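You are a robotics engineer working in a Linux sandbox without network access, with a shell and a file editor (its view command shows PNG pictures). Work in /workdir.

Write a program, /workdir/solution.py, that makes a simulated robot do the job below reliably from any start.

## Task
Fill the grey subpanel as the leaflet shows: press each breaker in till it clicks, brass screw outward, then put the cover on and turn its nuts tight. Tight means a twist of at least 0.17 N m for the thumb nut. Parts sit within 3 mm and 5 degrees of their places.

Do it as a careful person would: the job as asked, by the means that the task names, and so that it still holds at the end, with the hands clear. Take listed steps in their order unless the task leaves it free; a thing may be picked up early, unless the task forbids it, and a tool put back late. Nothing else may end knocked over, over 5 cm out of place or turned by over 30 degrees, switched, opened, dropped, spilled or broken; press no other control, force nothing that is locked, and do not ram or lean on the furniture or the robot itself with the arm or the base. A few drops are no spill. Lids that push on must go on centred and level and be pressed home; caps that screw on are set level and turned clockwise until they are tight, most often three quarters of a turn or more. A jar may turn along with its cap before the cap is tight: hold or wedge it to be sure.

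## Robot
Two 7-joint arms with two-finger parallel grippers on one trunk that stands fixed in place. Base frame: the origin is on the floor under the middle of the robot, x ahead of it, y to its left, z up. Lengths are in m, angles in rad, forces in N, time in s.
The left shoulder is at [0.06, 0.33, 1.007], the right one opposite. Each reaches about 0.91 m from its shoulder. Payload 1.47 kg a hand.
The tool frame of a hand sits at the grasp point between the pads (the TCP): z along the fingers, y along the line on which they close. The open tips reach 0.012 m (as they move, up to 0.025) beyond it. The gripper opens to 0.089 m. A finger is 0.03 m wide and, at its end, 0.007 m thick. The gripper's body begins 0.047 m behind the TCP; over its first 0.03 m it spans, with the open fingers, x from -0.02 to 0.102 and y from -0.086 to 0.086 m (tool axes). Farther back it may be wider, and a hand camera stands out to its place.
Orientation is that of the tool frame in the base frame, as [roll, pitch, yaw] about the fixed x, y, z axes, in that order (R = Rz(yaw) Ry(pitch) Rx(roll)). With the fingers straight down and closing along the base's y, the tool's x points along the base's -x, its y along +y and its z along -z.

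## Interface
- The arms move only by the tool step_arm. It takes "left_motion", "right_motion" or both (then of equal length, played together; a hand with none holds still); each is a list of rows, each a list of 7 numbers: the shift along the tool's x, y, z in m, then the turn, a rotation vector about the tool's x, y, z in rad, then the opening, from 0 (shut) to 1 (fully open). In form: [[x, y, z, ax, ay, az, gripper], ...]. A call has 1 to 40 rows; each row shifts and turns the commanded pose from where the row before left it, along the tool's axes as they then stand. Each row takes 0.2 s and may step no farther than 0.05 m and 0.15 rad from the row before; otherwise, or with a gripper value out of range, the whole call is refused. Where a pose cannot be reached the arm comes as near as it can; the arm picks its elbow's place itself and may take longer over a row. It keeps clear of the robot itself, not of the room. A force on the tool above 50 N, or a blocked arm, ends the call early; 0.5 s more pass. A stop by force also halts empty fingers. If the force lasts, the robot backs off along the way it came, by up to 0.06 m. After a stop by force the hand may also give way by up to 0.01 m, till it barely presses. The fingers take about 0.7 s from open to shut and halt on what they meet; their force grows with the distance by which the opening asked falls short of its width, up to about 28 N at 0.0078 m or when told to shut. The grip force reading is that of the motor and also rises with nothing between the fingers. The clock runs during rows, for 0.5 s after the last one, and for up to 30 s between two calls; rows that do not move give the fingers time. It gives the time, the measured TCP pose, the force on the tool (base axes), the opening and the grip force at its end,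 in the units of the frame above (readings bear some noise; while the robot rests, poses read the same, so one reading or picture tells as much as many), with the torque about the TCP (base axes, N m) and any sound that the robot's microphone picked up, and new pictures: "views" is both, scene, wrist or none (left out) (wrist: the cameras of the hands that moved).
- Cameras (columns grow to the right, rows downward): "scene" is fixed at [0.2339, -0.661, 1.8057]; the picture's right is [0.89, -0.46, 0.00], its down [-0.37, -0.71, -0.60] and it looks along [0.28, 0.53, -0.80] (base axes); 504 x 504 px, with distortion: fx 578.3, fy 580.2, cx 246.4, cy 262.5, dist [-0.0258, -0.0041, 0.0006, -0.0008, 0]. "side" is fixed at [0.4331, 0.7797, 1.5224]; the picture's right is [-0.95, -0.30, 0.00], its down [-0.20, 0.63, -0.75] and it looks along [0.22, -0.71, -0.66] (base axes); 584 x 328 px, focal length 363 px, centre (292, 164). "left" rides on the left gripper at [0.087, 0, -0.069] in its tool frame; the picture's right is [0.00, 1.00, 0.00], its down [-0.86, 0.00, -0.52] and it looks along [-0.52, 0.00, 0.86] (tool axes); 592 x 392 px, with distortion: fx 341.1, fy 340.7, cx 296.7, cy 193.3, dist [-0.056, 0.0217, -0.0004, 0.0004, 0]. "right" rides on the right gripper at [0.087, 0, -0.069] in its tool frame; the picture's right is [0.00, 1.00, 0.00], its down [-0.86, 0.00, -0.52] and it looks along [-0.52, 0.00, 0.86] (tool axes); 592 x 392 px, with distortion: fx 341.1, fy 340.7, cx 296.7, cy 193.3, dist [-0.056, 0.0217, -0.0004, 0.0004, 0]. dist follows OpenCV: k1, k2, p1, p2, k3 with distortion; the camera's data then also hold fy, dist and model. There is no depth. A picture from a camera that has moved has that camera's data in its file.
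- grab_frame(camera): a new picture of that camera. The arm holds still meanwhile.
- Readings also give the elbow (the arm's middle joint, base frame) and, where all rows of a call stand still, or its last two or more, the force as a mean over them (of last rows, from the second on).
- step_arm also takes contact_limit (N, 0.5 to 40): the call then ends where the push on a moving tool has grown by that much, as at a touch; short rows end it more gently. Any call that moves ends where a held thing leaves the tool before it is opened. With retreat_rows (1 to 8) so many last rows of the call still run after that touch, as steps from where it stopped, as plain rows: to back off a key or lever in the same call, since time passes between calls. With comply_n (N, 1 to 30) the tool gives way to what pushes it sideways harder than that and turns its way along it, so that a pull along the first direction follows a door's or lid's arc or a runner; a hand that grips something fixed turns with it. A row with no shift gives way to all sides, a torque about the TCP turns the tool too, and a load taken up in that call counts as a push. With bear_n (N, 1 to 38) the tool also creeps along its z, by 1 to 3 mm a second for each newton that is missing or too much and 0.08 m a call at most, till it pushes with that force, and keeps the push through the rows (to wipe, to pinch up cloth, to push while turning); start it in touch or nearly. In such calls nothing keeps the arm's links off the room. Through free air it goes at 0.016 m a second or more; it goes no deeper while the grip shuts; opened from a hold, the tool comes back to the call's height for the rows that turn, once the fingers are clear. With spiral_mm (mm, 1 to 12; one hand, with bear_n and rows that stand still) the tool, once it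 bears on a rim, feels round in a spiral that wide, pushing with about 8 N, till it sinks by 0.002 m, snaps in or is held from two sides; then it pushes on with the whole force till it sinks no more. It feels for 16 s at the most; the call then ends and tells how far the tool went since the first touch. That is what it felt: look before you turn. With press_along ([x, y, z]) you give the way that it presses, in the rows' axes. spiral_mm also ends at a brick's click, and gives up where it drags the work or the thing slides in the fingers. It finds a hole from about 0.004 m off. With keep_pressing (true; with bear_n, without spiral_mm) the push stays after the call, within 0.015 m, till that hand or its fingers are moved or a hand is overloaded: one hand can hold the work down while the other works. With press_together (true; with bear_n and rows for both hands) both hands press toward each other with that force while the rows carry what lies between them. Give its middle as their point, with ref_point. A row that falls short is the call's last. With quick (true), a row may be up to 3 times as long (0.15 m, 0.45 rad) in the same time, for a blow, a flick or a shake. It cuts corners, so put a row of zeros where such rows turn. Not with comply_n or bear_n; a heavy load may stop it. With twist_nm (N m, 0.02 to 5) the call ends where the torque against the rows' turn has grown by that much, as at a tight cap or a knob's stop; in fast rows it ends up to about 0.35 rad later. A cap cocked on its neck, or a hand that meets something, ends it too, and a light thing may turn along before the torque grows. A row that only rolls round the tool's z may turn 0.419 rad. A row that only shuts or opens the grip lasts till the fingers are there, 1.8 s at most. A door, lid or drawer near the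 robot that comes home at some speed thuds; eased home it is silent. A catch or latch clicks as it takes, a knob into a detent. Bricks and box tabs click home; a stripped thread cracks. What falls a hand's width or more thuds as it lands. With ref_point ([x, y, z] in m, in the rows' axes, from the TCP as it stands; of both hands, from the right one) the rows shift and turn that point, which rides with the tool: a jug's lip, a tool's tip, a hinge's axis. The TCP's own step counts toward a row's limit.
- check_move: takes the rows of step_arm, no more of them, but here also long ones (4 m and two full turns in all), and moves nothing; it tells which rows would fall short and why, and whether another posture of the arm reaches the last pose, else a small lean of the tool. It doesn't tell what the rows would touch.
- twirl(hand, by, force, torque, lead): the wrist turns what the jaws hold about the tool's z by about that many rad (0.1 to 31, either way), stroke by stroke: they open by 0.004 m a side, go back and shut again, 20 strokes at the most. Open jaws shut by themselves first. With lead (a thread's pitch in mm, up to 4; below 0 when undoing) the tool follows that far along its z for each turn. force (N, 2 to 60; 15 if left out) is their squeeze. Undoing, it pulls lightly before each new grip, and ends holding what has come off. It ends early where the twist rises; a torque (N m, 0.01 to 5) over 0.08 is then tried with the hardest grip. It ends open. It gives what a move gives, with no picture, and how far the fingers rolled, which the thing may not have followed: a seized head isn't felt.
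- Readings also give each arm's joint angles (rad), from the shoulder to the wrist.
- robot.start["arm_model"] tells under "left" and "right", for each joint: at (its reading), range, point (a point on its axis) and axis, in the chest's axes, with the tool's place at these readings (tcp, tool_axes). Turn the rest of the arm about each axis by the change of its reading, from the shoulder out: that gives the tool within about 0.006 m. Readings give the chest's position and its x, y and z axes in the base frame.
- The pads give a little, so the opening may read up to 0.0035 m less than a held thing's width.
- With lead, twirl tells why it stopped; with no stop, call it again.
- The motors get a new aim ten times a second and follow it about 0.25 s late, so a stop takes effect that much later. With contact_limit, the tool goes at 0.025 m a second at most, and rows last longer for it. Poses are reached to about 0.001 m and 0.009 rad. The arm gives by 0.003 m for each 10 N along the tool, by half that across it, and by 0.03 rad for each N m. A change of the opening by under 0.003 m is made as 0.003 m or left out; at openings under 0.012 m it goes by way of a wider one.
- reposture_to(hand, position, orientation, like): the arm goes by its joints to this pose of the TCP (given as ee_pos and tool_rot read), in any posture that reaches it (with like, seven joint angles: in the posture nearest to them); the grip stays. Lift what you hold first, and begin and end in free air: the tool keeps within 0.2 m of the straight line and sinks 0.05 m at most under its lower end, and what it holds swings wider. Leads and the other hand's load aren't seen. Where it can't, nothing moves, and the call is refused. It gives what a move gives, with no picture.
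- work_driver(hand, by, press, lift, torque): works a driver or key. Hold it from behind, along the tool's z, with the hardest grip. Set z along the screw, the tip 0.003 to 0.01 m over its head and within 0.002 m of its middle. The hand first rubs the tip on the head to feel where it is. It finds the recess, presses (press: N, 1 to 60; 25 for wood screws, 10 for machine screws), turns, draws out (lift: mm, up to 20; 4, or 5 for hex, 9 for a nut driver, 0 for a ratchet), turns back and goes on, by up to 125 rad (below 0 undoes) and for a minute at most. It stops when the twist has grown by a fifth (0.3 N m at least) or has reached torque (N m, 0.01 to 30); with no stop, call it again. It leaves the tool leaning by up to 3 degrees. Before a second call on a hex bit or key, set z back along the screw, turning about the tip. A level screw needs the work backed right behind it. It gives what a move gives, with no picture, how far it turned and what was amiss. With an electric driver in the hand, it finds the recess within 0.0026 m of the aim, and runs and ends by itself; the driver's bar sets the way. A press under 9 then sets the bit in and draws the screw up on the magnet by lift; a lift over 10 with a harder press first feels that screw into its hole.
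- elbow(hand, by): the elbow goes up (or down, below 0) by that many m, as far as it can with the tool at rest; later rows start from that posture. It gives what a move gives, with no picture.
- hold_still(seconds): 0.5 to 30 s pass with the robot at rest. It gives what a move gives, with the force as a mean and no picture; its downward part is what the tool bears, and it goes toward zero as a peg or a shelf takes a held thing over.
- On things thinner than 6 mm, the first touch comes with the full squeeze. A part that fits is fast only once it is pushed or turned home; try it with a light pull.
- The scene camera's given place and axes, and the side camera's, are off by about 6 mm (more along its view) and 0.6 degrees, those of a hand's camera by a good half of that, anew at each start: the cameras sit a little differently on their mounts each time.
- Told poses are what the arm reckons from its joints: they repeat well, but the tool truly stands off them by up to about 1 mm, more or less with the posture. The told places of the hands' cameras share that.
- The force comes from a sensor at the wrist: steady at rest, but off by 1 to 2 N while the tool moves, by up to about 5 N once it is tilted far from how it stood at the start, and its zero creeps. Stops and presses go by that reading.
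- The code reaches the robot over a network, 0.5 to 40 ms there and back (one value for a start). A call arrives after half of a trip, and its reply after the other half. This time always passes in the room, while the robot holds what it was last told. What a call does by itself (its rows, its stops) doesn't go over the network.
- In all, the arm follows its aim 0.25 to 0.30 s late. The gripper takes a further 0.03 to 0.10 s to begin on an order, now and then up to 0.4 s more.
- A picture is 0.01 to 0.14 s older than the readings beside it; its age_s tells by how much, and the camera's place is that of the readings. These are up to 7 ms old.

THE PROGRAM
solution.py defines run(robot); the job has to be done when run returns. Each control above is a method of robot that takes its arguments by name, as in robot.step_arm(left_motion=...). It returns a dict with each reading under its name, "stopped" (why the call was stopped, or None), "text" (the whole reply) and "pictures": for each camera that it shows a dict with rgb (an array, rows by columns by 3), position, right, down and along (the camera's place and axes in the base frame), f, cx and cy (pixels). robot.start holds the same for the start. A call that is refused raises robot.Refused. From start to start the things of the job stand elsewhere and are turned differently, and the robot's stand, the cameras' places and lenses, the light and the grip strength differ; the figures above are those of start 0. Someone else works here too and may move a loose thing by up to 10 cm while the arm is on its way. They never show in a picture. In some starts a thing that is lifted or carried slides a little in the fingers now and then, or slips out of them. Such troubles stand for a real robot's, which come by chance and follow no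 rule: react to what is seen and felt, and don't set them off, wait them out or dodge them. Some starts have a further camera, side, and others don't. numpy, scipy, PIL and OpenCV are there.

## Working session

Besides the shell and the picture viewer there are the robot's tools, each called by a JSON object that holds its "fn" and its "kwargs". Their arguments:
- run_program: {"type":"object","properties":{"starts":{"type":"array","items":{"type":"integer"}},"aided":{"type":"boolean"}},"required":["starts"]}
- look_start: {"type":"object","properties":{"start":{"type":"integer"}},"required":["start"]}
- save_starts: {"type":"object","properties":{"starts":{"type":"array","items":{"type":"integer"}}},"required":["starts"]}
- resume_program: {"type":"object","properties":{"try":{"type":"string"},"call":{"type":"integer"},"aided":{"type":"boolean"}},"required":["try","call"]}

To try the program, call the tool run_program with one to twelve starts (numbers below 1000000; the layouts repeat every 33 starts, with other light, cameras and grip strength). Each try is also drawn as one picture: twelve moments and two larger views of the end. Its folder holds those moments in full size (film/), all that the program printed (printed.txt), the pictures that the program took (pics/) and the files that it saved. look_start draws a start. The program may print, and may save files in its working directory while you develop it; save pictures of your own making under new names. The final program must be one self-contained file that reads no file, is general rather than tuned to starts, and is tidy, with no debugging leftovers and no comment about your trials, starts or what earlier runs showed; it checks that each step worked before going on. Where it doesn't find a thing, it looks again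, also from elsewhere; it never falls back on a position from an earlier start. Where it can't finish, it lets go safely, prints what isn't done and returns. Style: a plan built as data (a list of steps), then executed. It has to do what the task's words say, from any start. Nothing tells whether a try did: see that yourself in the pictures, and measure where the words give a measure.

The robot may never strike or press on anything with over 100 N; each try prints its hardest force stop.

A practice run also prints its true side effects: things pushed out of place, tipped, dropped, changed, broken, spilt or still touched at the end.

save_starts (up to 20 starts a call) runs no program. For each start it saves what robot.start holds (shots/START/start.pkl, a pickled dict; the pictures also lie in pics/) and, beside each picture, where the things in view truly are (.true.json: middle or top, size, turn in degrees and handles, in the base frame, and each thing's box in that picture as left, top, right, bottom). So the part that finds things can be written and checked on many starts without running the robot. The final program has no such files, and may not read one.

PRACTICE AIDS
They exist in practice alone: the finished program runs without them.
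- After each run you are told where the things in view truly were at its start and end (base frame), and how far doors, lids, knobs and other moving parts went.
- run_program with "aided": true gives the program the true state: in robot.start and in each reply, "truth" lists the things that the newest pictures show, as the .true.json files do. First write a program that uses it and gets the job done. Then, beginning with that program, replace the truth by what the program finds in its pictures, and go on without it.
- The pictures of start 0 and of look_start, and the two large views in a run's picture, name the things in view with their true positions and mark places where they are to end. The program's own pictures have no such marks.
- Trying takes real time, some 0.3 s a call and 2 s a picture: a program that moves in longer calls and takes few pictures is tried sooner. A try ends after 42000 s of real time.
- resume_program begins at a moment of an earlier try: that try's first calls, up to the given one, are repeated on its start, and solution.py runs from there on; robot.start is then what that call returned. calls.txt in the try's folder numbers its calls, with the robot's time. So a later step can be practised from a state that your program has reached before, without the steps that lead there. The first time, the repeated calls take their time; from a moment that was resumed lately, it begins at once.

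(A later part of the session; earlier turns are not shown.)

```bash
cd /workdir && cat src/f_job* dev/log.py dev/restore.py dev/x1.py tmp/off.py tmp/lg.sh
```

```text
# ---------------------------------------------------------------- the job

ATTEMPTS = 10
TIGHT = 0.2
NEAR, FAR = -1, 1

# Views as point (x, y to the arm's side), turn, lean and distance; and as turn and lean about one point.
OVERVIEW = [((0.62, 0.33), 0, 31, 0.36), ((0.76, 0.33), 0, 31, 0.36),
            ((0.70, 0.15), 15, 31, 0.36), ((0.62, 0.08), 5, 31, 0.33)]
ROUND_PANEL = [(-32, 31), (-67, 28), (0, 46), (48, 33), (0, 14)]
ROUND_THING = [(0, 30), (-55, 28), (50, 30)]


@dataclass(frozen=True)
class Fit:
    """How a kind goes onto its seat. Heights are above the seat."""
    gates: tuple     # heights at which it is lined up anew
    within: float    # how exactly
    home: float      # a touch below this height means that it is on
    drop: float      # the fingers may let go this high where they have no room
    push: float      # N


FITS = {kind: Fit((0.054, 0.014), 0.45 * MM, 0.003, 0.027, 4) for kind in POLES}
FITS.update(cover=Fit((0.022,), 0.6 * MM, 0.002, 0, 7), nut=Fit((0.015,), 0.4 * MM, 0.009, 0, 3))
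FEELING = np.array([(0, 0), (0, 0), (0, 1), (0, -1), (1, 0), (-1, 0)]) * 0.5 * MM


@dataclass(frozen=True, eq=False)
class Step:
    words: str
    action: str
    kind: str = None
    seat: np.ndarray = None   # in the panel's frame


def breaker_step(kind, row, slot):
    """Slots count from the cable gland's end; a two-pole breaker also takes the next one."""
    seat = shift(row * 39.3 * MM, (5 - slot - POLES[kind] / 2) * PITCH * MM, 11.3 * MM) @ spin(Z, 90 - 90 * row)
    return Step(f"press the {kind} breaker into slot {slot} of the {'far' if row == FAR else 'near'} row",
                "fit_breaker", kind, seat)


LEAFLET = [("main", NEAR, 1),
           ("double", FAR, 3), ("double", FAR, 7),
           ("red", FAR, 2), ("red", FAR, 6), ("red", NEAR, 4), ("red", NEAR, 3),
           ("blue", FAR, 1), ("blue", NEAR, 7), ("blue", NEAR, 5), ("blue", NEAR, 8),
           ("white", FAR, 5), ("white", NEAR, 6)]

PLAN = [Step("find the panel", "find_panel"),
        Step("find the parts", "find_parts"),
        *(breaker_step(*entry) for entry in LEAFLET),
        Step("put the cover on", "fit_cover", "cover", shift(0, 0, RIM * MM)),
        *(Step(f"turn nut {k + 1} tight", "fit_nut", "nut", shift((stud + (RIM + COVER_THICK) * Z) * MM))
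          for k, stud in enumerate(STUDS))]


class Job:
    def __init__(self, robot):
        self.scene = Scene(Counter(step.kind for step in PLAN if step.kind))
        self.arms = [Arm(robot, name, self.scene) for name in ("left", "right")]
        self.planner = Planner(self.scene, self.arms)
        self.arm, self.focus, self.attempt = None, None, 0

    def carry_out(self, step):
        """Try a step until it has worked. Tells whether it has."""
        for self.attempt in range(ATTEMPTS):
            self.planner.doubt = 0.7 * max(0, self.attempt - 1)
            try:
                if self.attempt and step.kind:
                    self.recover()
                getattr(self, step.action)(step)
                return True
            except Setback as setback:
                print(f"{step.words}: {setback}")
        return False

    def finish(self):
        """Set down whatever is still held and take the hands clear."""
        for arm, action in itertools.product(self.arms, (self.empty, self.empty, lambda arm: arm.travel(arm.park))):
            try:
                action(arm)
            except Setback as setback:
                print(f"clearing up: {setback}")

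    def use(self, arm):
        """Work with this arm from now on, the other one out of its way."""
        if self.arm not in (None, arm):
            self.arm.travel(self.arm.park)
        self.arm = arm
        return arm

    # Looking

    def elsewhere(self, spread):
        """An offset that makes each new attempt look from somewhere else."""
        return self.planner.chance.uniform(-1, 1, np.shape(spread)) * spread * (self.attempt > 1)

    def overview(self, arm):
        self.use(arm)
        return [arm.look_at(np.array([x, y * arm.side, self.scene.level]) + self.elsewhere([0.03, 0.05, 0]),
                            turn + self.elsewhere(30), lean, distance) for (x, y), turn, lean, distance in OVERVIEW]

    def look_round(self, arm, point, angles):
        return [arm.look_at(point, turn + self.elsewhere(15), lean, 0.25) for turn, lean in angles]

    def find_panel(self, step):
        self.views = []
        for arm in self.arms:
            arm.mount[:] = np.eye(4)
            views = self.overview(arm)
            if arm is self.arms[0]:
                self.scene.find_panel(views)
            self.scene.calibrate(views[2:] + self.look_round(arm, self.scene.panel.pose[:3, 3], ROUND_PANEL))
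            self.views += views

    def find_parts(self, step):
        if self.attempt:
            self.views = [view for arm in self.arms for view in self.overview(arm)]
        self.scene.discover(self.views, BENCH, thorough=self.attempt > 2)
        if self.scene.missing():
            raise Setback(f"not yet seen: {dict(self.scene.missing())}")
        self.planner.note_worktop()

    def recover(self):
        """Empty the hands and see how things now lie: where the setback was, and if need be everywhere."""
        for arm in self.arms:
            self.empty(arm)
        if self.focus is not None:
            views = self.look_round(self.arm, self.focus, ROUND_THING)
            self.scene.review(views)
            self.scene.discover(views, BENCH[norm(BENCH - self.focus[:2], axis=1) < 0.15], thorough=True)
        if self.scene.missing() or self.attempt % 3 == 0:
            views = [view for arm in sorted(self.arms, key=lambda a: a is not self.arm) for view in self.overview(arm)]
            self.scene.review(views)
            self.scene.discover(views, BENCH, thorough=True)

    # Carrying

    def seat(self, step):
        return self.scene.panel.pose @ step.seat

    def seated(self, step, distance, degrees):
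        """The loose thing of a step's kind that sits on its seat, if any."""
        for thing in self.scene.loose(step.kind):
            miss = offset(thing.pose, self.seat(step), thing.shape.centre)
            if thing.shape.round:
                miss[[2, 5]] = max(0, -miss[2] - (STUD_TOP - RIM) * MM), 0
            if norm(miss[:3]) < distance and norm(miss[3:]) < np.radians(degrees):
                return thing
        return None

    def pick(self, hop):
        arm, thing, hold = self.use(hop.arm), hop.thing, hop.grasp["hold"].copy()
        self.focus = thing.centre
        planned = {other: other.pose for other in self.scene.loose() if norm(other.centre - thing.centre) < 0.1}
        arm.travel(thing.pose @ hold, hop.grasp["opening"])
        if (arm.pose - thing.pose @ hold)[2, 3] > 0.07 and arm.touch(up(thing.pose @ hold, 0.06), 6):
            raise Setback("the hand met something")
        view = arm.look()
        if not self.scene.follow(thing, [view], FLAT):
            self.scene.forget(thing)
        self.scene.review([view])
        if any(other not in self.scene.things or norm(place(pose, other.shape.centre) - other.centre) > 0.005
               or (not other.shape.round and not close(pose, other.pose, 0.01, 5)) for other, pose in planned.items()):
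            raise Setback("things do not lie as they did")
        if thing.shape.round:
            thing.pose = shift(thing.centre - place(planned[thing], thing.shape.centre)) @ planned[thing]
        goal = thing.pose @ hold
        arm.settle(up(goal, (arm.pose - goal)[2, 3]), 0.8 * MM)
        if arm.touch(goal, 4):
            if (arm.pose - goal)[2, 3] > 0.003:
                raise Setback("the fingers met something")
            arm.move(up(arm.pose, 1.5 * MM))
        arm.grip(0)
        if not -0.004 < arm.width - hop.grasp["width"] < 0.002:
            self.scene.forget(thing)
            raise Setback(f"the fingers did not close on the {thing.kind}")
        arm.take(thing, hold @ shift(place(inv(goal), arm.pose[:3, 3]) * [1, 0, 1]))
        if arm.move(up(arm.aim, 0.03), step=0.008):
            raise Setback(f"the {thing.kind} did not come up")

    def inspect(self, arm, view):
        """See how the load now sits between the fingers."""
        if self.scene.follow(arm.load, [view], GRIPPED, arm.pose[:3, :3]):
            arm.hold = inv(arm.load.pose) @ arm.pose

    def let_go(self, arm):
        thing = arm.release()
        arm.grip(arm.width + LET_GO)
        arm.rise()
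        return thing

    def set_down(self, arm, goal):
        self.focus = place(goal, arm.load.shape.centre)
        arm.travel(goal @ arm.hold)
        view = arm.look()
        self.inspect(arm, view)
        self.scene.review([view])
        arm.settle(arm.aloft(goal @ arm.hold), MM)
        if arm.touch(up(goal @ arm.hold, -0.006), 3 + 4 * (arm.load.kind == "cover")):
            if (arm.load.pose - goal)[2, 3] > 0.03:
                raise Setback(f"something is in the way of the {arm.load.kind}")
        thing = self.let_go(arm)
        thing.pose = goal
        if not self.scene.follow(thing, [arm.look()]):
            self.scene.forget(thing)
            raise Setback(f"the {thing.kind} did not stay where it was put")

    def empty(self, arm):
        if arm.load and arm.width > 0.003:
            self.set_down(arm, self.planner.resting_place(arm))
        elif arm.load:
            thing = arm.release()
            self.focus = np.r_[thing.centre[:2], self.scene.level + 0.03]
            self.scene.forget(thing)
        elif arm.opening == 0 and arm.width > 0.003:
            arm.grip(arm.width + LET_GO)

    def fetch(self, step):
        """Get a thing for a step into a hand that can take it to its seat. Gives the arm and that seat."""
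        for _ in range(6):
            strays = [thing for thing in self.scene.loose() if self.scene.on_panel(thing)]
            things = strays[:1] or self.scene.loose(step.kind)
            if not things:
                raise Setback(f"no {step.kind} is to be seen")
            turns = range(0, 360, 15) if things[0].shape.round else [0]
            seats = [self.seat(step) @ spin(Z, turn) for turn in turns if things[0].kind == step.kind]
            hop = self.planner.next_hop(things, seats, FITS[step.kind].drop)
            seat = inv(self.scene.panel.pose) @ hop.goal
            self.pick(hop)
            if hop.final:
                return hop.arm, seat
            self.set_down(hop.arm, hop.goal)
        raise Setback(f"the {step.kind} will not come to hand")

    def lower(self, arm, seat):
        """Bring the load down onto a seat of the panel, lining it up at each gate and after each snag."""
        thing, fit, snags = arm.load, FITS[arm.load.kind], 0
        self.focus = place(self.scene.panel.pose @ seat, thing.shape.centre)
        arm.travel(self.scene.panel.pose @ seat @ arm.hold)
        for _ in range(16):
            view = arm.look()
            self.inspect(arm, view)
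            self.scene.sight_panel(view)
            goal = self.scene.panel.pose @ shift(*FEELING[snags], 0) @ seat
            if thing.shape.round:
                goal = goal @ spin(Z, np.degrees(offset(goal, thing.pose)[5]))
            goal = goal @ arm.hold
            height = (arm.pose - goal)[2, 3]
            floor = MARGIN - self.planner.terrain(thing).room(goal[None], arm.width + LET_GO)[0]
            if floor > fit.drop + 0.006:
                raise Setback(f"the fingers have no room to put the {thing.kind} down")
            arm.settle(up(goal, height), fit.within, place(inv(arm.hold), thing.shape.corners))
            if floor > fit.home and height < floor + 0.003:
                return
            below = [gate for gate in fit.gates if floor + 0.004 < gate < height - 0.004]
            gate = max(below, default=floor if floor > fit.home else -0.006)
            touched = arm.touch(up(goal, gate), fit.push)
            if (arm.pose - goal)[2, 3] < max(fit.home, floor + 0.002 * touched - 0.004 * (not touched)):
                return
            if touched:
                snags += 1
                if snags == len(FEELING):
                    break
                arm.move(up(arm.pose, 0.005))
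        raise Setback(f"the {thing.kind} does not go down onto its seat")

    def bring(self, step, distance, degrees):
        """See to it that a thing sits on a step's seat, and give that thing."""
        if not self.seated(step, distance, degrees):
            arm, seat = self.fetch(step)
            self.lower(arm, seat)
            thing = self.let_go(arm)
            thing.pose = up(thing.pose, 0 if thing.shape.round else (self.seat(step) - thing.pose)[2, 3])
            view = arm.look()
            self.scene.sight_panel(view)
            if not self.scene.follow(thing, [view], FREE) or not self.seated(step, distance, degrees):
                self.scene.forget(thing)
                raise Setback(f"the {thing.kind} does not sit on its seat")
        return self.seated(step, distance, degrees)

    # The steps

    def fit_breaker(self, step):
        thing = self.bring(step, 0.003, 3.5)
        thing.pose = self.seat(step)
        arm, hold = self.planner.pressing(thing, sorted(self.arms, key=lambda arm: arm is not self.arm))
        self.use(arm).travel(self.seat(step) @ hold, 0)
        self.scene.sight_panel(arm.look())
        goal = self.seat(step) @ hold
        arm.move(up(goal, 0.012))
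        arm.settle(up(goal, 0.012), 0.7 * MM)
        rest, arm.sounds = arm.force, []
        if not arm.touch(up(goal, -0.008), 3) or abs(arm.pose - goal)[2, 3] > 0.004:
            self.scene.forget(thing)
            raise Setback("the fingers did not find the breaker where it should be")
        start, outward = arm.aim, (goal[:3, 3] - arm.shoulder) * [1, 1, 0]
        for _ in range(14):
            push = arm.force - rest
            if "snap" in " ".join(arm.sounds) or push[2] > 45:
                break
            deeper = min(0.005, (47.5 - push[2]) / 1300) * (Z + 0.2 * outward / norm(outward))
            if arm.follow([shift(push * [0.0002, 0.0002, 0] - deeper) @ arm.aim]):
                break
        arm.move(up(start, 0.01), step=0.01)
        if "snap" not in " ".join(arm.sounds):
            self.scene.forget(thing)
            raise Setback("the breaker did not click")
        thing.pose, thing.fitted = up(self.seat(step), -1.1 * MM), True

    def fit_cover(self, step):
        cover = self.bring(step, 0.002, 1)
        cover.pose, cover.fitted = self.seat(step), True

    def fit_nut(self, step):
        nut = self.bring(step, 0.003, 15)
        arm, hold, sweep = self.planner.strokes(nut, self.seat(step))
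        self.use(arm).travel(self.seat(step) @ spin(Z, sweep[len(sweep) // 2]) @ hold, 0.036)
        self.scene.sight_panel(arm.look())
        seat = self.seat(step)
        arm.travel(seat @ spin(Z, sweep[0]) @ hold)
        if arm.touch(up(seat @ spin(Z, sweep[0]) @ hold, 0.001), 5):
            raise Setback("the fingers met something")
        turned, stalls = 0, 0
        while stalls < 2 and turned < 10 * 360:
            angle, stalled = self.stroke(arm, seat, hold, sweep)
            turned, stalls = turned + angle, (stalls + 1) * stalled
        arm.rise()
        view = arm.look()
        self.scene.sight_panel(view)
        nut.pose = self.seat(step)
        if stalls < 2 or not self.scene.follow(nut, [view], LEVEL) or norm((nut.pose - self.seat(step))[:3, 3]) > 0.003:
            self.scene.forget(nut)
            raise Setback("the nut is not down tight")
        nut.fitted = True

    def stroke(self, arm, seat, hold, sweep):
        """Grip a nut, turn it clockwise, let go and turn back. Gives the angle, and whether it stalled."""
        def arc(turns, sink):
            return [up(seat, 0.001 - sink * k / len(turns)) @ spin(Z, turn) @ hold for k, turn in enumerate(turns)]

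        arm.settle(arc(sweep[:1], 0)[0], 0.8 * MM)
        arm.grip(0)
        if abs(arm.width - 0.021) > 0.003:
            raise Setback("the nut is not between the fingers")
        turns = np.linspace(sweep[0], sweep[-1], int((sweep[0] - sweep[-1]) / 8.4) + 2)
        stalled = bool(arm.follow(arc(turns, 0.0015)[1:], twist_nm=TIGHT))
        reached = min(turns, key=lambda turn: norm(offset(arm.pose, seat @ spin(Z, turn) @ hold)[3:]))
        arm.grip(0.034)
        arm.follow(arc(np.linspace(reached, sweep[0], int((sweep[0] - reached) / 22) + 2), 0), still=1, quick=True)
        return sweep[0] - reached, stalled


def run(robot):
    job = Job(robot)
    undone = list(itertools.dropwhile(job.carry_out, PLAN))
    job.finish()
    print("Not done: " + "; ".join(step.words for step in undone) if undone else "The subpanel is filled and closed.")


# ======== development logging (not part of the program)
import pickle, sys, os, time, traceback
np.set_printoptions(precision=1, suppress=True, linewidth=200)
U = np.array([1000, 1000, 1000, 57.3, 57.3, 57.3])
D = dict(clock=0, n=0, truth=None, t0=time.time(), calls=0, job=None)
def L(*a): print('%5.0f c%d' % (D['clock'], D['calls']), *a)
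def wrap(cls, name):
    def deco(f):
        old = getattr(cls, name); setattr(cls, name, lambda self, *a, **k: f(old, self, *a, **k))
    return deco
class Spy:
    def __init__(s, r): s.r = r; s.start = r.start; s.Refused = r.Refused
    def __getattr__(s, n):
        def call(**k):
            D['calls'] += 1
            try: o = getattr(s.r, n)(**k)
            except s.r.Refused as e: L('   REFUSED', n, str(e)[:200]); raise
            D['clock'] = o.get('clock', D['clock']); D['truth'] = o.get('truth', D['truth']); D['last'] = o
            if n == 'check_move' and 'short' in o['text'] and any('short' in q for q in o): L('   check', o['text'][:170])
            if n == 'reposture_to': L('   REPOSTURE', o.get('stopped'))
            if o.get('heard') or (o.get('stopped') and not k.get('contact_limit') and not k.get('twist_nm')) or 'left the' in str(o.get('stopped')): L('   !', o.get('heard') or '', str(o.get('stopped') or '')[:110])
            return o
        return call
def vs_truth(t):
    c = [u for u in D['truth'] or [] if t.kind in u['name']]
    if not c: return ''
    u = min(c, key=lambda u: norm(u['centre'] - t.centre)); return 'truth%s tilt %s' % ((u['centre'] - t.centre) * 1000, u['tilt'])
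@wrap(Arm, 'look')
def _(old, a):
    v = old(a); D['n'] += 1; p = dict(D['last']['pictures'][a.name]); cv2.imwrite('v%03d.png' % D['n'], np.asarray(p.pop('rgb'))[..., ::-1])
    p.update(tool=a.pose, width=a.width, truth=D['last'].get('truth'), mount=a.mount.copy(), camera=a.name, datums=a.scene.datums, level=a.scene.level, hold=a.hold, calls=D['calls'], things=[(t.kind, t.pose, t.fitted, t.held) for t in a.scene.things])
    pickle.dump(p, open('v%03d.pkl' % D['n'], 'wb')); return v
@wrap(Job, 'carry_out')
def _(old, j, step):
    L('STEP', step.words, 'real %.0f' % (time.time() - D['t0'])); D['step'] = step
    pickle.dump(dict(index=PLAN.index(step), things=[(t.kind, t.pose, t.fitted) for t in j.scene.things], datums=j.scene.datums, level=j.scene.level, mounts=[a.mount for a in j.arms], worktop=j.planner.worktop, battens=j.planner.battens and j.planner.battens.pose, arm=j.arm and j.arm.name), open('state%d.pkl' % D['calls'], 'wb'))
    return old(j, step)
@wrap(Job, 'recover')
def _(old, j):
    L(' RECOVER', j.attempt, 'v%d' % D['n']); old(j); L(' recovered; missing', dict(j.scene.missing()))
@wrap(Scene, 'calibrate')
def _(old, s, views):
    try: old(s, views)
    finally: L(' calib', offset(np.eye(4), s.panel.pose) * U, offset(np.eye(4), views[0].mount) * U, '%.2f' % evidence(s.panel, views)[0])
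@wrap(Scene, 'admit')
def _(old, s, g, views, give, least):
    n = len(s.things); old(s, g, views, give, least)
    if len(s.things) > n and D['step'].kind: t = s.things[-1]; L('  found', t.kind, t.centre * 1000, 'tilt %.0f trust %.2f' % (tilt(t.pose), trust(t, views, s.others(t))), vs_truth(t))
@wrap(Scene, 'forget')
def _(old, s, t): L('  forget', t.kind, t.centre * 1000, vs_truth(t)); old(s, t)
@wrap(Scene, 'follow')
def _(old, s, t, views, give=FLAT, axes=np.eye(3)):
    p = t.pose; r = old(s, t, views, give, axes); name = {id(FLAT): 'flat', id(FREE): 'free', id(GRIPPED): 'hand', id(LEVEL): 'level'}.get(id(give), 'other')
    x = ''
    if name in ('free', 'level') and D['step'].kind: x = 'seat%s' % (offset(np.eye(4), inv(s.panel.pose @ D['step'].seat) @ t.pose) * U)
    L('  v%d follow' % D['n'], name, t.kind, 'ok' if r else 'FAILED', offset(p, t.pose, t.shape.centre) * U, 'e%.2f c%.2f s%.2f' % evidence(t, views, s.others(t)), x, vs_truth(t)); return r
@wrap(Scene, 'sight_panel')
def _(old, s, v):
    old(s, v); L('  v%d panel' % D['n'], offset(s.datums[v.camera], s.panel.pose) * U, 'e%.2f' % evidence(s.panel, [v], s.things)[0])
@wrap(Job, 'pick')
def _(old, j, h):
    T = h.thing.pose @ h.grasp['hold']; G = h.goal @ h.grasp['hold']
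    L(' HOP', h.thing.kind, h.thing.centre * 1000, 'tilt %.0f' % tilt(h.thing.pose), h.arm.name, 'final' if h.final else 'stage %s tilt %.0f' % (h.goal[:2, 3] * 1000, tilt(h.goal)), 'c%.1f w%.0f/%.0f lean %.0f>%.0f wind %.0f>%.0f slack %.0f>%.0f' % (h.cost, h.grasp['width'] * 1e3, h.grasp['opening'] * 1e3, 180 - tilt(T), 180 - tilt(G), h.arm.winding(T)[1], h.arm.winding(G)[1], h.arm.slack(T) * 1e3, h.arm.slack(G) * 1e3))
    old(j, h)
@wrap(Arm, 'touch')
def _(old, a, goal, limit):
    r = old(a, goal, limit); x = ''
    if a.load and D['step'].kind: x = 'seat%s' % (offset(np.eye(4), inv(a.scene.panel.pose @ D['step'].seat) @ a.load.pose) * U)
    L('  touch', 'HIT' if r else 'free', (a.pose - goal)[:3, 3] * 1000, 'F', a.force, x); return r
@wrap(Job, 'let_go')
def _(old, j, a):
    L('  let go seat', offset(np.eye(4), inv(a.scene.panel.pose @ D['step'].seat) @ a.load.pose) * U, 'F', a.force); return old(j, a)
@wrap(Arm, 'read')
def _(old, a, o):
    if 'snap' in str(o.get('heard')): L('  snap after F', a.force, 'now', np.array(o[a.name + '_wrist_force']))
    if D.get('twist') and o.get('stopped'): L('   twist stop', o['stopped'][:90], 'M', np.round(o[a.name + '_moment'], 3).tolist(), 'F', np.array(o[a.name + '_wrist_force']))
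    old(a, o)
@wrap(Job, 'stroke')
def _(old, j, a, *args):
    D['twist'] = True; r = old(j, a, *args); D['twist'] = False; L('  stroke %.0f' % r[0], r[1]); return r
def run(robot):
    sys.stdout = open('log.txt', 'w', buffering=1)
    try:
        job = Job(Spy(robot)); D['job'] = job; plan = globals().get('prepare', lambda j: PLAN)(job)
        undone = list(itertools.dropwhile(job.carry_out, plan)); job.finish()
        L('END', [s.words for s in undone], 'real %.0f' % (time.time() - D['t0']))
    except Exception:
        traceback.print_exc(file=sys.stdout); undone = ['crash']
    sys.stdout = sys.__stdout__; print('undone', len(undone))
def restore(j, run, state, view=None):
    d = '/workdir/runs/%s/' % run; p = pickle.load(open(d + 'state%d.pkl' % state, 'rb')); s = j.scene
    things = p['things'] if view is None else pickle.load(open(d + 'v%03d.pkl' % view, 'rb'))['things']
    s.things = [Thing(*t[:3]) for t in things]; s.panel = s.things[0]; s.datums = p['datums']; s.level = p['level']
    for a, m in zip(j.arms, p['mounts']): a.mount[:] = m
    j.planner.worktop = p['worktop']; j.planner.battens = Thing('cover', p['battens']); j.arm = j.arms[p['arm'] == 'right']
    D['calls'] = state; D['n'] = 500
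    return p['index']
def prepare(j):
    i = restore(j, '020_start200', 37, 55); j.arm = j.arms[1]; a = j.arm; a.opening = 0
    old = a.follow
    def f(poses, still=0, **o):
        r = old(poses, still, **o); L('     F', a.force, 'lag', (a.pose - a.aim)[:3, 3] * 1000, 'z %.1f' % (a.pose[2, 3] * 1000), 'q', np.degrees(D['last']['right_joint angles']).round(), r or ''); return r
    a.follow = f
    g = a.robot.grab_frame(camera='right'); L(sorted(g))
    o = a.robot.step_arm(right_motion=a.rows([a.aim]), views='wrist'); L(list(o['pictures']))
    D['step'] = PLAN[i]
    try: j.fit_breaker(PLAN[i])
    except Setback as e: L(e)
    a.follow([], bear_n=10, still=10); a.follow([], bear_n=38, still=40); a.aim = a.pose; a.follow([], still=2)
    a.move(up(a.pose, 0.08))
    for turn, lean in ROUND_PANEL + [(-60, 5), (60, 5), (0, 52)]:
        a.follow = old
        bearing = np.degrees(np.arctan2(*(j.scene.panel.pose[:3, 3] - a.shoulder)[1::-1])); pose = leaning(bearing + turn * a.side, lean)
        pose = a.within_reach(shift(j.scene.panel.pose[:3, 3] - place(pose, CAMERA + .25 * GAZE)) @ pose, .02)
        a.follow(a.route(a.aim, pose)); out = []
        for k in range(14):
            g = a.robot.grab_frame(camera='right'); out.append((g['clock'], *g['pictures']['right']['position'])); time.sleep(0.08)
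        out = np.array(out); L(turn, lean, ' '.join('%.2f:%.1f' % (o[0] - out[0, 0], norm(o[1:] - out[-1, 1:]) * 1000) for o in out))
    return []
import sys,pickle,glob,time
exec(open('/workdir/src/a_geometry.py').read()+open('/workdir/src/b_vision.py').read()+open('/workdir/src/c_scene.py').read())
np.set_printoptions(precision=2,suppress=True,linewidth=170)
def mk(f,mount,w=FULLY_OPEN):
    p=pickle.load(open(f,'rb')); v=View(p,mount,p['tool'],p.get('width',w),f.split('/')[-1][0]); v.truth=p.get('truth'); return v
def draw(v,things,s=2,others=()):
    im=cv2.resize(v.rgb.astype(np.uint8),None,fx=s,fy=s,interpolation=cv2.INTER_CUBIC)
    for t in things:
        m=v.match(t,[o for o in others if o is not t],2.5)
        if not len(m[0]): continue
        P,miss,_=v.misfit(t.pose,m)
        for u,ok in zip(v.project(P),(m[3]>0)&(abs(miss)<1.2)): cv2.circle(im,tuple(((u+.5)*s-.5).round().astype(int)),1+(s>2),(255,0,255) if ok else (0,255,255),-1)
    return im
def sheet(ims,cols,name='a.png'):
    ims=list(ims)
    while len(ims)%cols: ims.append(ims[0]*0)
    cv2.imwrite('/workdir/tmp/'+name,np.vstack([np.hstack(ims[r:r+cols]) for r in range(0,len(ims),cols)])[...,::-1])
def load(run,n):
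    d=glob.glob('/workdir/runs/%s'%run)[0]; p=pickle.load(open('%s/v%03d.pkl'%(d,n),'rb')); p['rgb']=cv2.imread('%s/v%03d.png'%(d,n))[...,::-1]
    v=View(p,p['mount'],p['tool'],p['width'],p['camera']); v.p=p; v.truth=p['truth']; v.things=[Thing(*t) for t in p['things']]; return v
def crop(v,im,point,half,s):
    u=((v.project(np.array(point))+.5)*s).astype(int); h=half*s; im=np.pad(im,((h,h),(h,h),(0,0))); u=u.clip(0,v.size*s); return im[u[1]:u[1]+2*h,u[0]:u[0]+2*h]
#!/bin/bash
# brief log
grep -vE "follow (flat|hand|free|level) [a-z]+ ok|  v[0-9]+ panel|touch free|touch HIT|let go|  stroke|twist stop" "$1" | cut -c1-${2:-190}
```

View /workdir/start0/pics/000_scene.png

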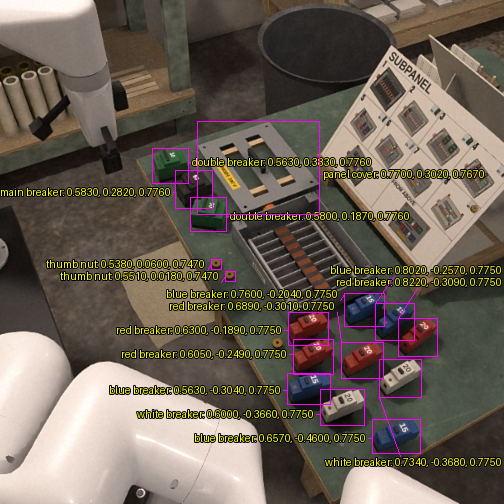

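```bash
cd /workdir && ls runs runs/020_start202 | head -120; cat tmp/t19.py tmp/t18.py; cat runs/020_start202/log.txt | head -90 | cut -c1-200
```

```text
runs:
003_start1
004_start0
005_start0
006_start0
007_start0
008_start0
009_start0
010_start0
011_start0
012_start0
013_start0
014_start132
014_start33
014_start66
014_start99
015_start101
015_start102
015_start103
015_start104
015_start105
015_start106
015_start107
015_start108
016_start101
016_start102
016_start103
016_start104
017_start105
017_start106
017_start107
017_start108
018_start200
018_start201
018_start202
018_start203
018_start204
018_start205
018_start206
018_start207
018_start208
018_start209
019_start200
019_start206
020_start200
020_start201
020_start202
020_start203
021_start200

runs/020_start202:
calls.txt
film
film.png
log.txt
pics
printed.txt
solution.py
state0.pkl
state1036.pkl
state1119.pkl
state1237.pkl
state138.pkl
state196.pkl
state356.pkl
state37.pkl
state440.pkl
state487.pkl
state516.pkl
state599.pkl
state642.pkl
state676.pkl
state711.pkl
state770.pkl
state78.pkl
state807.pkl
state838.pkl
v001.pkl
v001.png
v002.pkl
v002.png
v003.pkl
v003.png
v004.pkl
v004.png
v005.pkl
v005.png
v006.pkl
v006.png
v007.pkl
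v007.png
v008.pkl
v008.png
v009.pkl
v009.png
v010.pkl
v010.png
v011.pkl
v011.png
v012.pkl
v012.png
v013.pkl
v013.png
v014.pkl
v014.png
v015.pkl
v015.png
v016.pkl
v016.png
v017.pkl
v017.png
v018.pkl
v018.png
v019.pkl
v019.png
v020.pkl
v020.png
v021.pkl
v021.png
v022.pkl
from off import *
U=np.array([1e3]*3+[57.3]*3)
g=GAZE/norm(GAZE); C=shift(CAMERA); C[:3,:3]=np.array([Y,np.cross(g,Y),g]).T; C=spin(Y,0)@C; C[:3,:3]=(spin(Y,-0.11)@C)[:3,:3]
sets=[]
for s,h,M,_ in pickle.load(open('mounts18.pkl','rb')):
    vs=[mk(f'../runs/018_start{s}/{h}{i}.pkl',M) for i in (0,2,4,6,8)]
    for v in vs: v.told=C; v.fingers=[]
    sets.append(vs)
def trial(x0,x1,th,zt,L=30,show=False):
    SHAPES['pads']=Shape([box((x0,x1),s*np.array([44.4,44.4+th]),(zt-L,zt)) for s in (-1,1)],step=1.5); sh=SHAPES['pads']
    offs,es,cls=[],[],{}
    for vs in sets:
        t=Thing('pads',np.eye(4)); refine(t,vs,(),np.array([.005]*3+[.0001]*3),reaches=(8,6,4,3,2)); offs.append(t.pose[:3,3]*1e3); es.append(evidence(t,vs)[0])
        for v in vs:
            m=v.match(t,(),4); P,miss,slope=v.misfit(t.pose,m); q=m[0]*1e3
            c=t.centre*0+[0,0,0]
            for p,mi,w,sl in zip(q,miss,m[3],slope):
                k=('back' if abs(p[0]-x0)<.01 else 'front' if abs(p[0]-x1)<.01 else '')+('in' if abs(abs(p[1])-44.4)<.01 else 'out' if abs(abs(p[1])-44.4-th)<.01 else '')+('tip' if abs(p[2]-zt)<.01 else 'root' if abs(p[2]-zt+L)<.01 else '')
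                out=p-[ (x0+x1)/2, np.sign(p[1])*(44.4+th/2), zt-L/2]; out=np.sign(out)*(np.abs(out)>=np.array([x1-x0,th,L])/2-.01)
                cls.setdefault(k,[]).append((mi*np.sign(sl@out),w))
    offs=np.array(offs); print((x0,x1,th,zt),'e %.2f'%np.mean(es),'mean',offs.mean(0),'sd',offs.std(0),{k:'%.1f(%.1f)'%(np.median([a for a,w in c if w>0]),np.mean([w for a,w in c])) for k,c in cls.items()},flush=True)
    if show: sheet([draw(sets[i][1],[refine(Thing('pads',np.eye(4)),sets[i],(),np.array([.005]*3+[.0001]*3),reaches=(8,6,4,3,2))],3)[700:1100,170:620] for i in (0,3,4,7,9,12)],3)
for a in sys.argv[1:]: trial(*map(float,a.split(',')),show=True)
from off import *
from scipy.optimize import least_squares
U=np.array([1e3]*3+[57.3]*3)
g=GAZE/norm(GAZE); C=shift(CAMERA); C[:3,:3]=np.array([Y,np.cross(g,Y),g]).T
res=[]
for s in range(200,210):
    M={h:np.eye(4) for h in 'lr'}; W={h:[mk(f'../runs/018_start{s}/{h}{i}.pkl',M[h]) for i in range(9)] for h in 'lr'}
    S=Scene(Counter()); S.panel=Thing('panel',shift(.715,-.02,.74))
    for h in 'lr':
        S.calibrate(W[h][2:]); tools=[pickle.load(open(f'../runs/018_start{s}/{h}{i}.pkl','rb'))['tool'] for i in range(9)]
        rel=np.array([offset(C,inv(t)@v.told)*U for t,v in zip(tools,W[h])])
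        print(s,h,'mount',offset(np.eye(4),M[h])*U,'told-nominal',np.median(rel,0),'e',np.array([evidence(S.panel,[v])[0] for v in W[h][2:]]).min(),flush=True)
        res.append((s,h,M[h].copy(),np.median(rel,0)))
pickle.dump(res,open('mounts18.pkl','wb'))
    0 c0 STEP find the panel real 0
   34 c18  calib [714.9 -19.7 741.1   0.1   0.    0.2] [-2.8  1.4  4.9 -0.1  0.2 -0.2] 0.84
   67 c37  calib [714.7 -20.1 738.8   0.   -0.   -0.2] [ 0.9  1.4 -5.6  0.3  0.3 -0.2] 0.87
   67 c37 STEP find the parts real 101
   67 c37 STEP press the main breaker into slot 1 of the near row real 162
   67 c38  HOP main [604.9 300.  776.7] tilt 0 left final c1.3 w50/59 lean 25>25 wind 2>28 slack 281>143
  104 c41   v19 follow flat main ok [ 0.5  0.4  0.   0.   0.  -0.1] e0.88 c0.80 s0.38  truth[ 0.6 -0.3 -0.7] tilt 0
  108 c43   touch free [-0.5 -0.4 -0.4] F [ 0.4  0.4 -0.3] 
  114 c47   v20 follow hand main ok [ 0.4 -0.   0.1  0.1  0.1  0.2] e0.88 c0.63 s0.31  truth[-0.6 -0.8 -0.9] tilt 0
  114 c47   v20 panel [ 0.1 -0.1 -0.5  0.   0.1  0. ] e0.87
  121 c55   touch free [-0.4  0.4  0.4] F [ 0.1  0.3 -2. ] seat[ 0.3 -0.9 54.4 -0.3  0.2  0.4]
  121 c56   v21 follow hand main ok [ 0.   0.5 -0.  -0.   0.  -0. ] e0.89 c0.69 s0.31  truth[-0.1 -0.3 -0.9] tilt 1
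  121 c56   v21 panel [ 0.3  0.8 -0.2 -0.   0.1  0. ] e0.83
  128 c62   touch free [ 0.4  0.1 -1. ] F [ 0.1  0.  -2.2] seat[-0.2 -0.3 13.  -0.2 -0.2  0. ]
  128 c63   v22 follow hand main ok [-0.4 -0.2  0.2  0.   0.1  0. ] e0.85 c0.69 s0.31  truth[ 0.5 -0.1 -0.9] tilt 0
  128 c63   v22 panel [ 0.1  0.1 -0.1 -0.   0.  -0. ] e0.77
  132 c66   touch HIT [0.5 0.1 6.3] F [-0.3  0.1 -0.2] seat[-0.3  0.   0.3  0.2 -0.2  0.2]
  132 c66   let go seat [-0.3  0.   0.3  0.2 -0.2  0.2] F [-0.3  0.1 -0.2]
  134 c69   v23 panel [ 0.5  0.4 -0.5 -0.1  0.1  0. ] e0.83
  134 c69   v23 follow free main ok [ 0.2  0.1 -0.1 -0.3  0.1  0. ] e0.85 c0.92 s0.38 seat[-0.2  0.4  0.3  0.4 -0.2  0.1] truth[-0.2 -0.6 -0.7] tilt 0
  136 c71   v24 panel [ 0.1 -0.3 -0.1 -0.1  0.1 -0. ] e0.83
  138 c73   touch HIT [ 0.1 -0.   7.1] F [0.2 0.3 0.6] 
  141 c77    ! snap 
  141 c77   snap after F [-0.9  0.2 17.1] now [-4.7  1.  22.8]
  143 c78 STEP press the double breaker into slot 3 of the far row real 242
  143 c80  HOP double [579.4 193.6 776.5] tilt 0 left stage [576. 188.] tilt 0 c4.6 w50/59 lean 25>25 wind 7>-73 slack 289>231
  149 c83   v25 follow flat double ok [ 0.5 -0.1  0.1  0.   0.1  0.1] e0.88 c0.85 s0.38  truth[ 0.   0.5 -0.6] tilt 0
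  153 c85   touch free [ 1.2 -0.1  0.6] F [-0.2  0.2  0. ] 
  159 c89   v26 follow hand double ok [-0.3 -0.1  0.2  0.5 -0.   0.2] e0.89 c0.68 s0.29  truth[ 0.1 -0.2 -0.7] tilt 0
  165 c90   touch HIT [0.1 1.1 7.7] F [-0.6  0.7 -2.2] seat[-177.7  184.6  -11.2    0.3   -0.3  103.3]
  165 c90   let go seat [-177.7  184.6  -11.2    0.3   -0.3  103.3] F [-0.6  0.7 -2.2]
  167 c93   v27 follow flat double ok [-0.1  1.2  1.   0.   0.   0.5] e0.89 c0.82 s0.38  truth[ 1.1 -0.2 -0.3] tilt 0
  167 c94    check right hand would fall short: row 6 (row 6: the arm would meet the other arm; short by 0.013 m and 0.0 rad; another posture of the arm reaches the last pose)
  167 c95    check right hand would fall short: row 6 (row 6: the arm would meet the other arm; short by 0.015 m and 0.0 rad; another posture of the arm reaches the last pose)
  167 c96    check right hand would fall short: row 6 (row 6: the arm would meet the other arm; short by 0.011 m and 0.0 rad; another posture of the arm reaches the last pose)
  167 c97  HOP double [575.9 189.2 776.3] tilt 0 left final c1.8 w50/59 lean 25>25 wind 128>29 slack 126>49
  174 c99   v28 follow flat double ok [ 0.2  1.2 -0.  -0.  -0.   0.2] e0.86 c0.91 s0.43  truth[ 1.  -1.4 -0.3] tilt 0
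  178 c101   touch free [ 0.  -0.1 -0.5] F [ 0.4 -0.6  0.2] 
  185 c105   v29 follow hand double ok [-0.6 -0.   0.5 -0.   0.3 -0.1] e0.95 c0.76 s0.33  truth[ 0.2 -1.2 -1.6] tilt 1
  185 c105   v29 panel [ 0.5  0.3  0.6 -0.1  0.1  0.1] e0.96
  193 c113   touch free [0.7 0.1 0.4] F [-0.1  0.1 -2.2] seat[ 0.5  0.3 54.4  0.1  0.1  0.1]
  193 c114   v30 follow hand double ok [ 0.1 -0.2 -0.  -0.  -0.1 -0. ] e0.92 c0.76 s0.33  truth[-0.5 -0.2 -1.7] tilt 0
  193 c114   v30 panel [ 0.3 -0.5  0.3 -0.1  0.1  0.1] e0.92
  197 c117   touch free [ 0.8  0.4 -0.3] F [ 0.2  0.2 -2.3] seat[ 0.7  0.4 13.7  0.1  0.1  0.1]
  197 c118   v31 follow hand double ok [-0.1  0.3 -0.  -0.1  0.1  0. ] e0.92 c0.75 s0.33  truth[-0.1 -1.  -1.7] tilt 0
  197 c118   v31 panel [ 0.3 -0.4  0.5 -0.1  0.1  0. ] e0.90
  205 c126   touch HIT [0.3 0.3 6.4] F [-0.1  0.2 -1.8] seat[ 0.5  0.3  0.4 -0.  -0.2  0.1]
  205 c126   let go seat [ 0.5  0.3  0.4 -0.  -0.2  0.1] F [-0.1  0.2 -1.8]
  207 c129   v32 panel [ 1.  -0.3  1.  -0.1  0.1  0.1] e0.92
  207 c129   v32 follow free double ok [ 0.8 -0.6  0.5 -0.7  0.1  0.2] e0.90 c0.71 s0.43 seat[ 0.5 -0.9  0.  -0.8 -0.   0.3] truth[-0.7 -0.2 -1.7] tilt 0
  209 c131   v33 panel [ 0.2 -0.4  0.5 -0.1  0.1  0. ] e0.91
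  212 c133   touch HIT [ 0.  -0.7  7.3] F [ 0.4 -0.1  0.8] 
  215 c137    ! snap 
  215 c137   snap after F [-1.5  0.2 15. ] now [-3.   0.8 19.9]
  216 c138 STEP press the double breaker into slot 7 of the far row real 334
  216 c140  HOP double [567.4 379.2 777. ] tilt 0 left stage [570. 206.] tilt 0 c4.8 w50/59 lean 25>25 wind -24>-77 slack 311>235
  222 c143   v34 follow flat double ok [ 0.4  0.1 -0.5  0.   0.1 -0.1] e0.88 c0.79 s0.38  truth[ 0.2 -0.3 -0.4] tilt 0
  226 c145   touch free [ 0.1 -0.4 -1.4] F [ 0.   0.3 -0.1] 
  232 c149   v35 follow hand double ok [-0.3 -0.2  0.1  0.6  0.1 -0.1] e0.91 c0.73 s0.28  truth[ 0.  -0.4 -1.2] tilt 0
  232 c149   v35 follow flat nut ok [-0.   1.2  0.   0.   0.  45.2] e0.94 c0.83 s0.29  truth[ 0.6 -0.5 -1. ] tilt 0
  238 c150   touch HIT [-0.2 -0.   7.6] F [-0.8  0.6 -2.4] seat[-184.   303.5  -11.9    0.5   -0.4  100.4]
  238 c150   let go seat [-184.   303.5  -11.9    0.5   -0.4  100.4] F [-0.8  0.6 -2.4]
  240 c153   v36 follow flat double ok [ 0.   0.6  1.   0.1  0.  -0.4] e0.88 c0.84 s0.38  truth[ 1.  -0.6 -0.3] tilt 0
  240 c154    check right hand would fall short: row 6 (row 6: the arm would meet the other arm; short by 0.012 m and 0.0 rad; another posture of the arm reaches the last pose)
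  240 c155    check right hand would fall short: row 6 (row 6: the arm would meet the other arm; short by 0.014 m and 0.0 rad; another posture of the arm reaches the last pose)
  240 c156    check right hand would fall short: row 6 (row 6: the arm would meet the other arm; short by 0.01 m and 0.0 rad; another posture of the arm reaches the last pose)
  240 c157  HOP double [570.  206.6 776.3] tilt 0 left final c2.9 w50/59 lean 35>35 wind 128>38 slack 116>26
  247 c159   v37 follow flat double ok [-0.4  0.7  0.2 -0.   0.   0.2] e0.87 c0.94 s0.31  truth[ 1.4 -1.3 -0.5] tilt 0
  250 c160   touch free [ 0.   0.2 -0.2] F [ 0.5 -0.8  0.4] 
  257 c164   v38 follow hand double ok [-0.3  0.1  0.1 -0.   0.2  0.2] e0.95 c0.86 s0.23  truth[-1.  -0.4 -1.7] tilt 1
  257 c164   v38 panel [ 0.  -0.3  0.7 -0.   0.1  0.1] e0.83
  265 c172   touch free [-0.1  0.6 -1.2] F [ 0.2 -0.1 -2.2] seat[-0.2  0.7 52.8 -0.  -0.  -0.1]
  265 c173   v39 follow hand double ok [-0.2 -0.2  0.5 -0.   0.1  0.1] e0.98 c0.82 s0.23  truth[-0.5 -0.5 -2.6] tilt 0
  265 c173   v39 panel [-0.2 -0.3  0.8 -0.   0.1 -0. ] e0.89
  273 c181   touch free [ 0.2 -0.2  0. ] F [ 0.   0.1 -1.9] seat[ 0.2 -0.2 14.  -0.  -0.1 -0.1]
  273 c182   v40 follow hand double ok [ 0.2  0.4 -0.5 -0.  -0.  -0.1] e0.98 c0.79 s0.23  truth[-0.8 -1.1 -1.9] tilt 0
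  273 c182   v40 panel [ 0.2 -0.2  0.7 -0.1  0.1 -0. ] e0.91
  275 c183   touch HIT [0.4 0.1 6.1] F [ 0.  -0.5  0. ] seat[ 0.5  0.1  0.1 -0.  -0.1 -0.2]
  275 c183   let go seat [ 0.5  0.1  0.1 -0.  -0.1 -0.2] F [ 0.  -0.5  0. ]
  277 c186   v41 panel [ 0.2 -0.6  1.  -0.1  0.1 -0. ] e0.89
  277 c186   v41 follow free double ok [-0.1 -0.7  0.3 -0.5  0.1  0. ] e0.92 c0.87 s0.31 seat[ 0.3 -0.6  0.2 -0.6 -0.  -0.2] truth[-0.1 -0.4 -1.8] tilt 0
  280 c188   v42 panel [-0.1 -0.2  0.7 -0.   0.2  0. ] e0.93
  283 c191   touch HIT [-0.6 -0.6  7.2] F [-0.4  0.4  0.5] 
  286 c195    ! snap 
  286 c195   snap after F [-1.   0.6 13.1] now [-0.5  1.  16.8]
  288 c196 STEP press the red breaker into slot 2 of the far row real 428
  288 c197    check right hand would fall short: row 5, 6, 7, 8, 9, 10, 11, 12, 13, 14 (row 5: the arm would meet the other arm; short by 0.052 m and 0.262 rad; no clear posture reaches the 
  288 c198    check right hand would fall short: row 5, 6, 7, 8, 9, 10, 11, 12, 13, 14, 15 (row 5: the arm would meet the other arm; short by 0.034 m and 0.244 rad; no clear posture reaches 
  288 c199    check right hand would fall short: row 6, 8, 9, 10, 11, 12, 13, 14 (row 6: the arm would meet the other arm; short by 0.042 m and 0.017 rad; no clear posture reaches the last p
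  288 c200    check right hand would fall short: row 7, 8, 9, 10, 11, 12 (row 7: the arm would meet the other arm; short by 0.044 m and 0.401 rad; no clear posture reaches the last pose from
```

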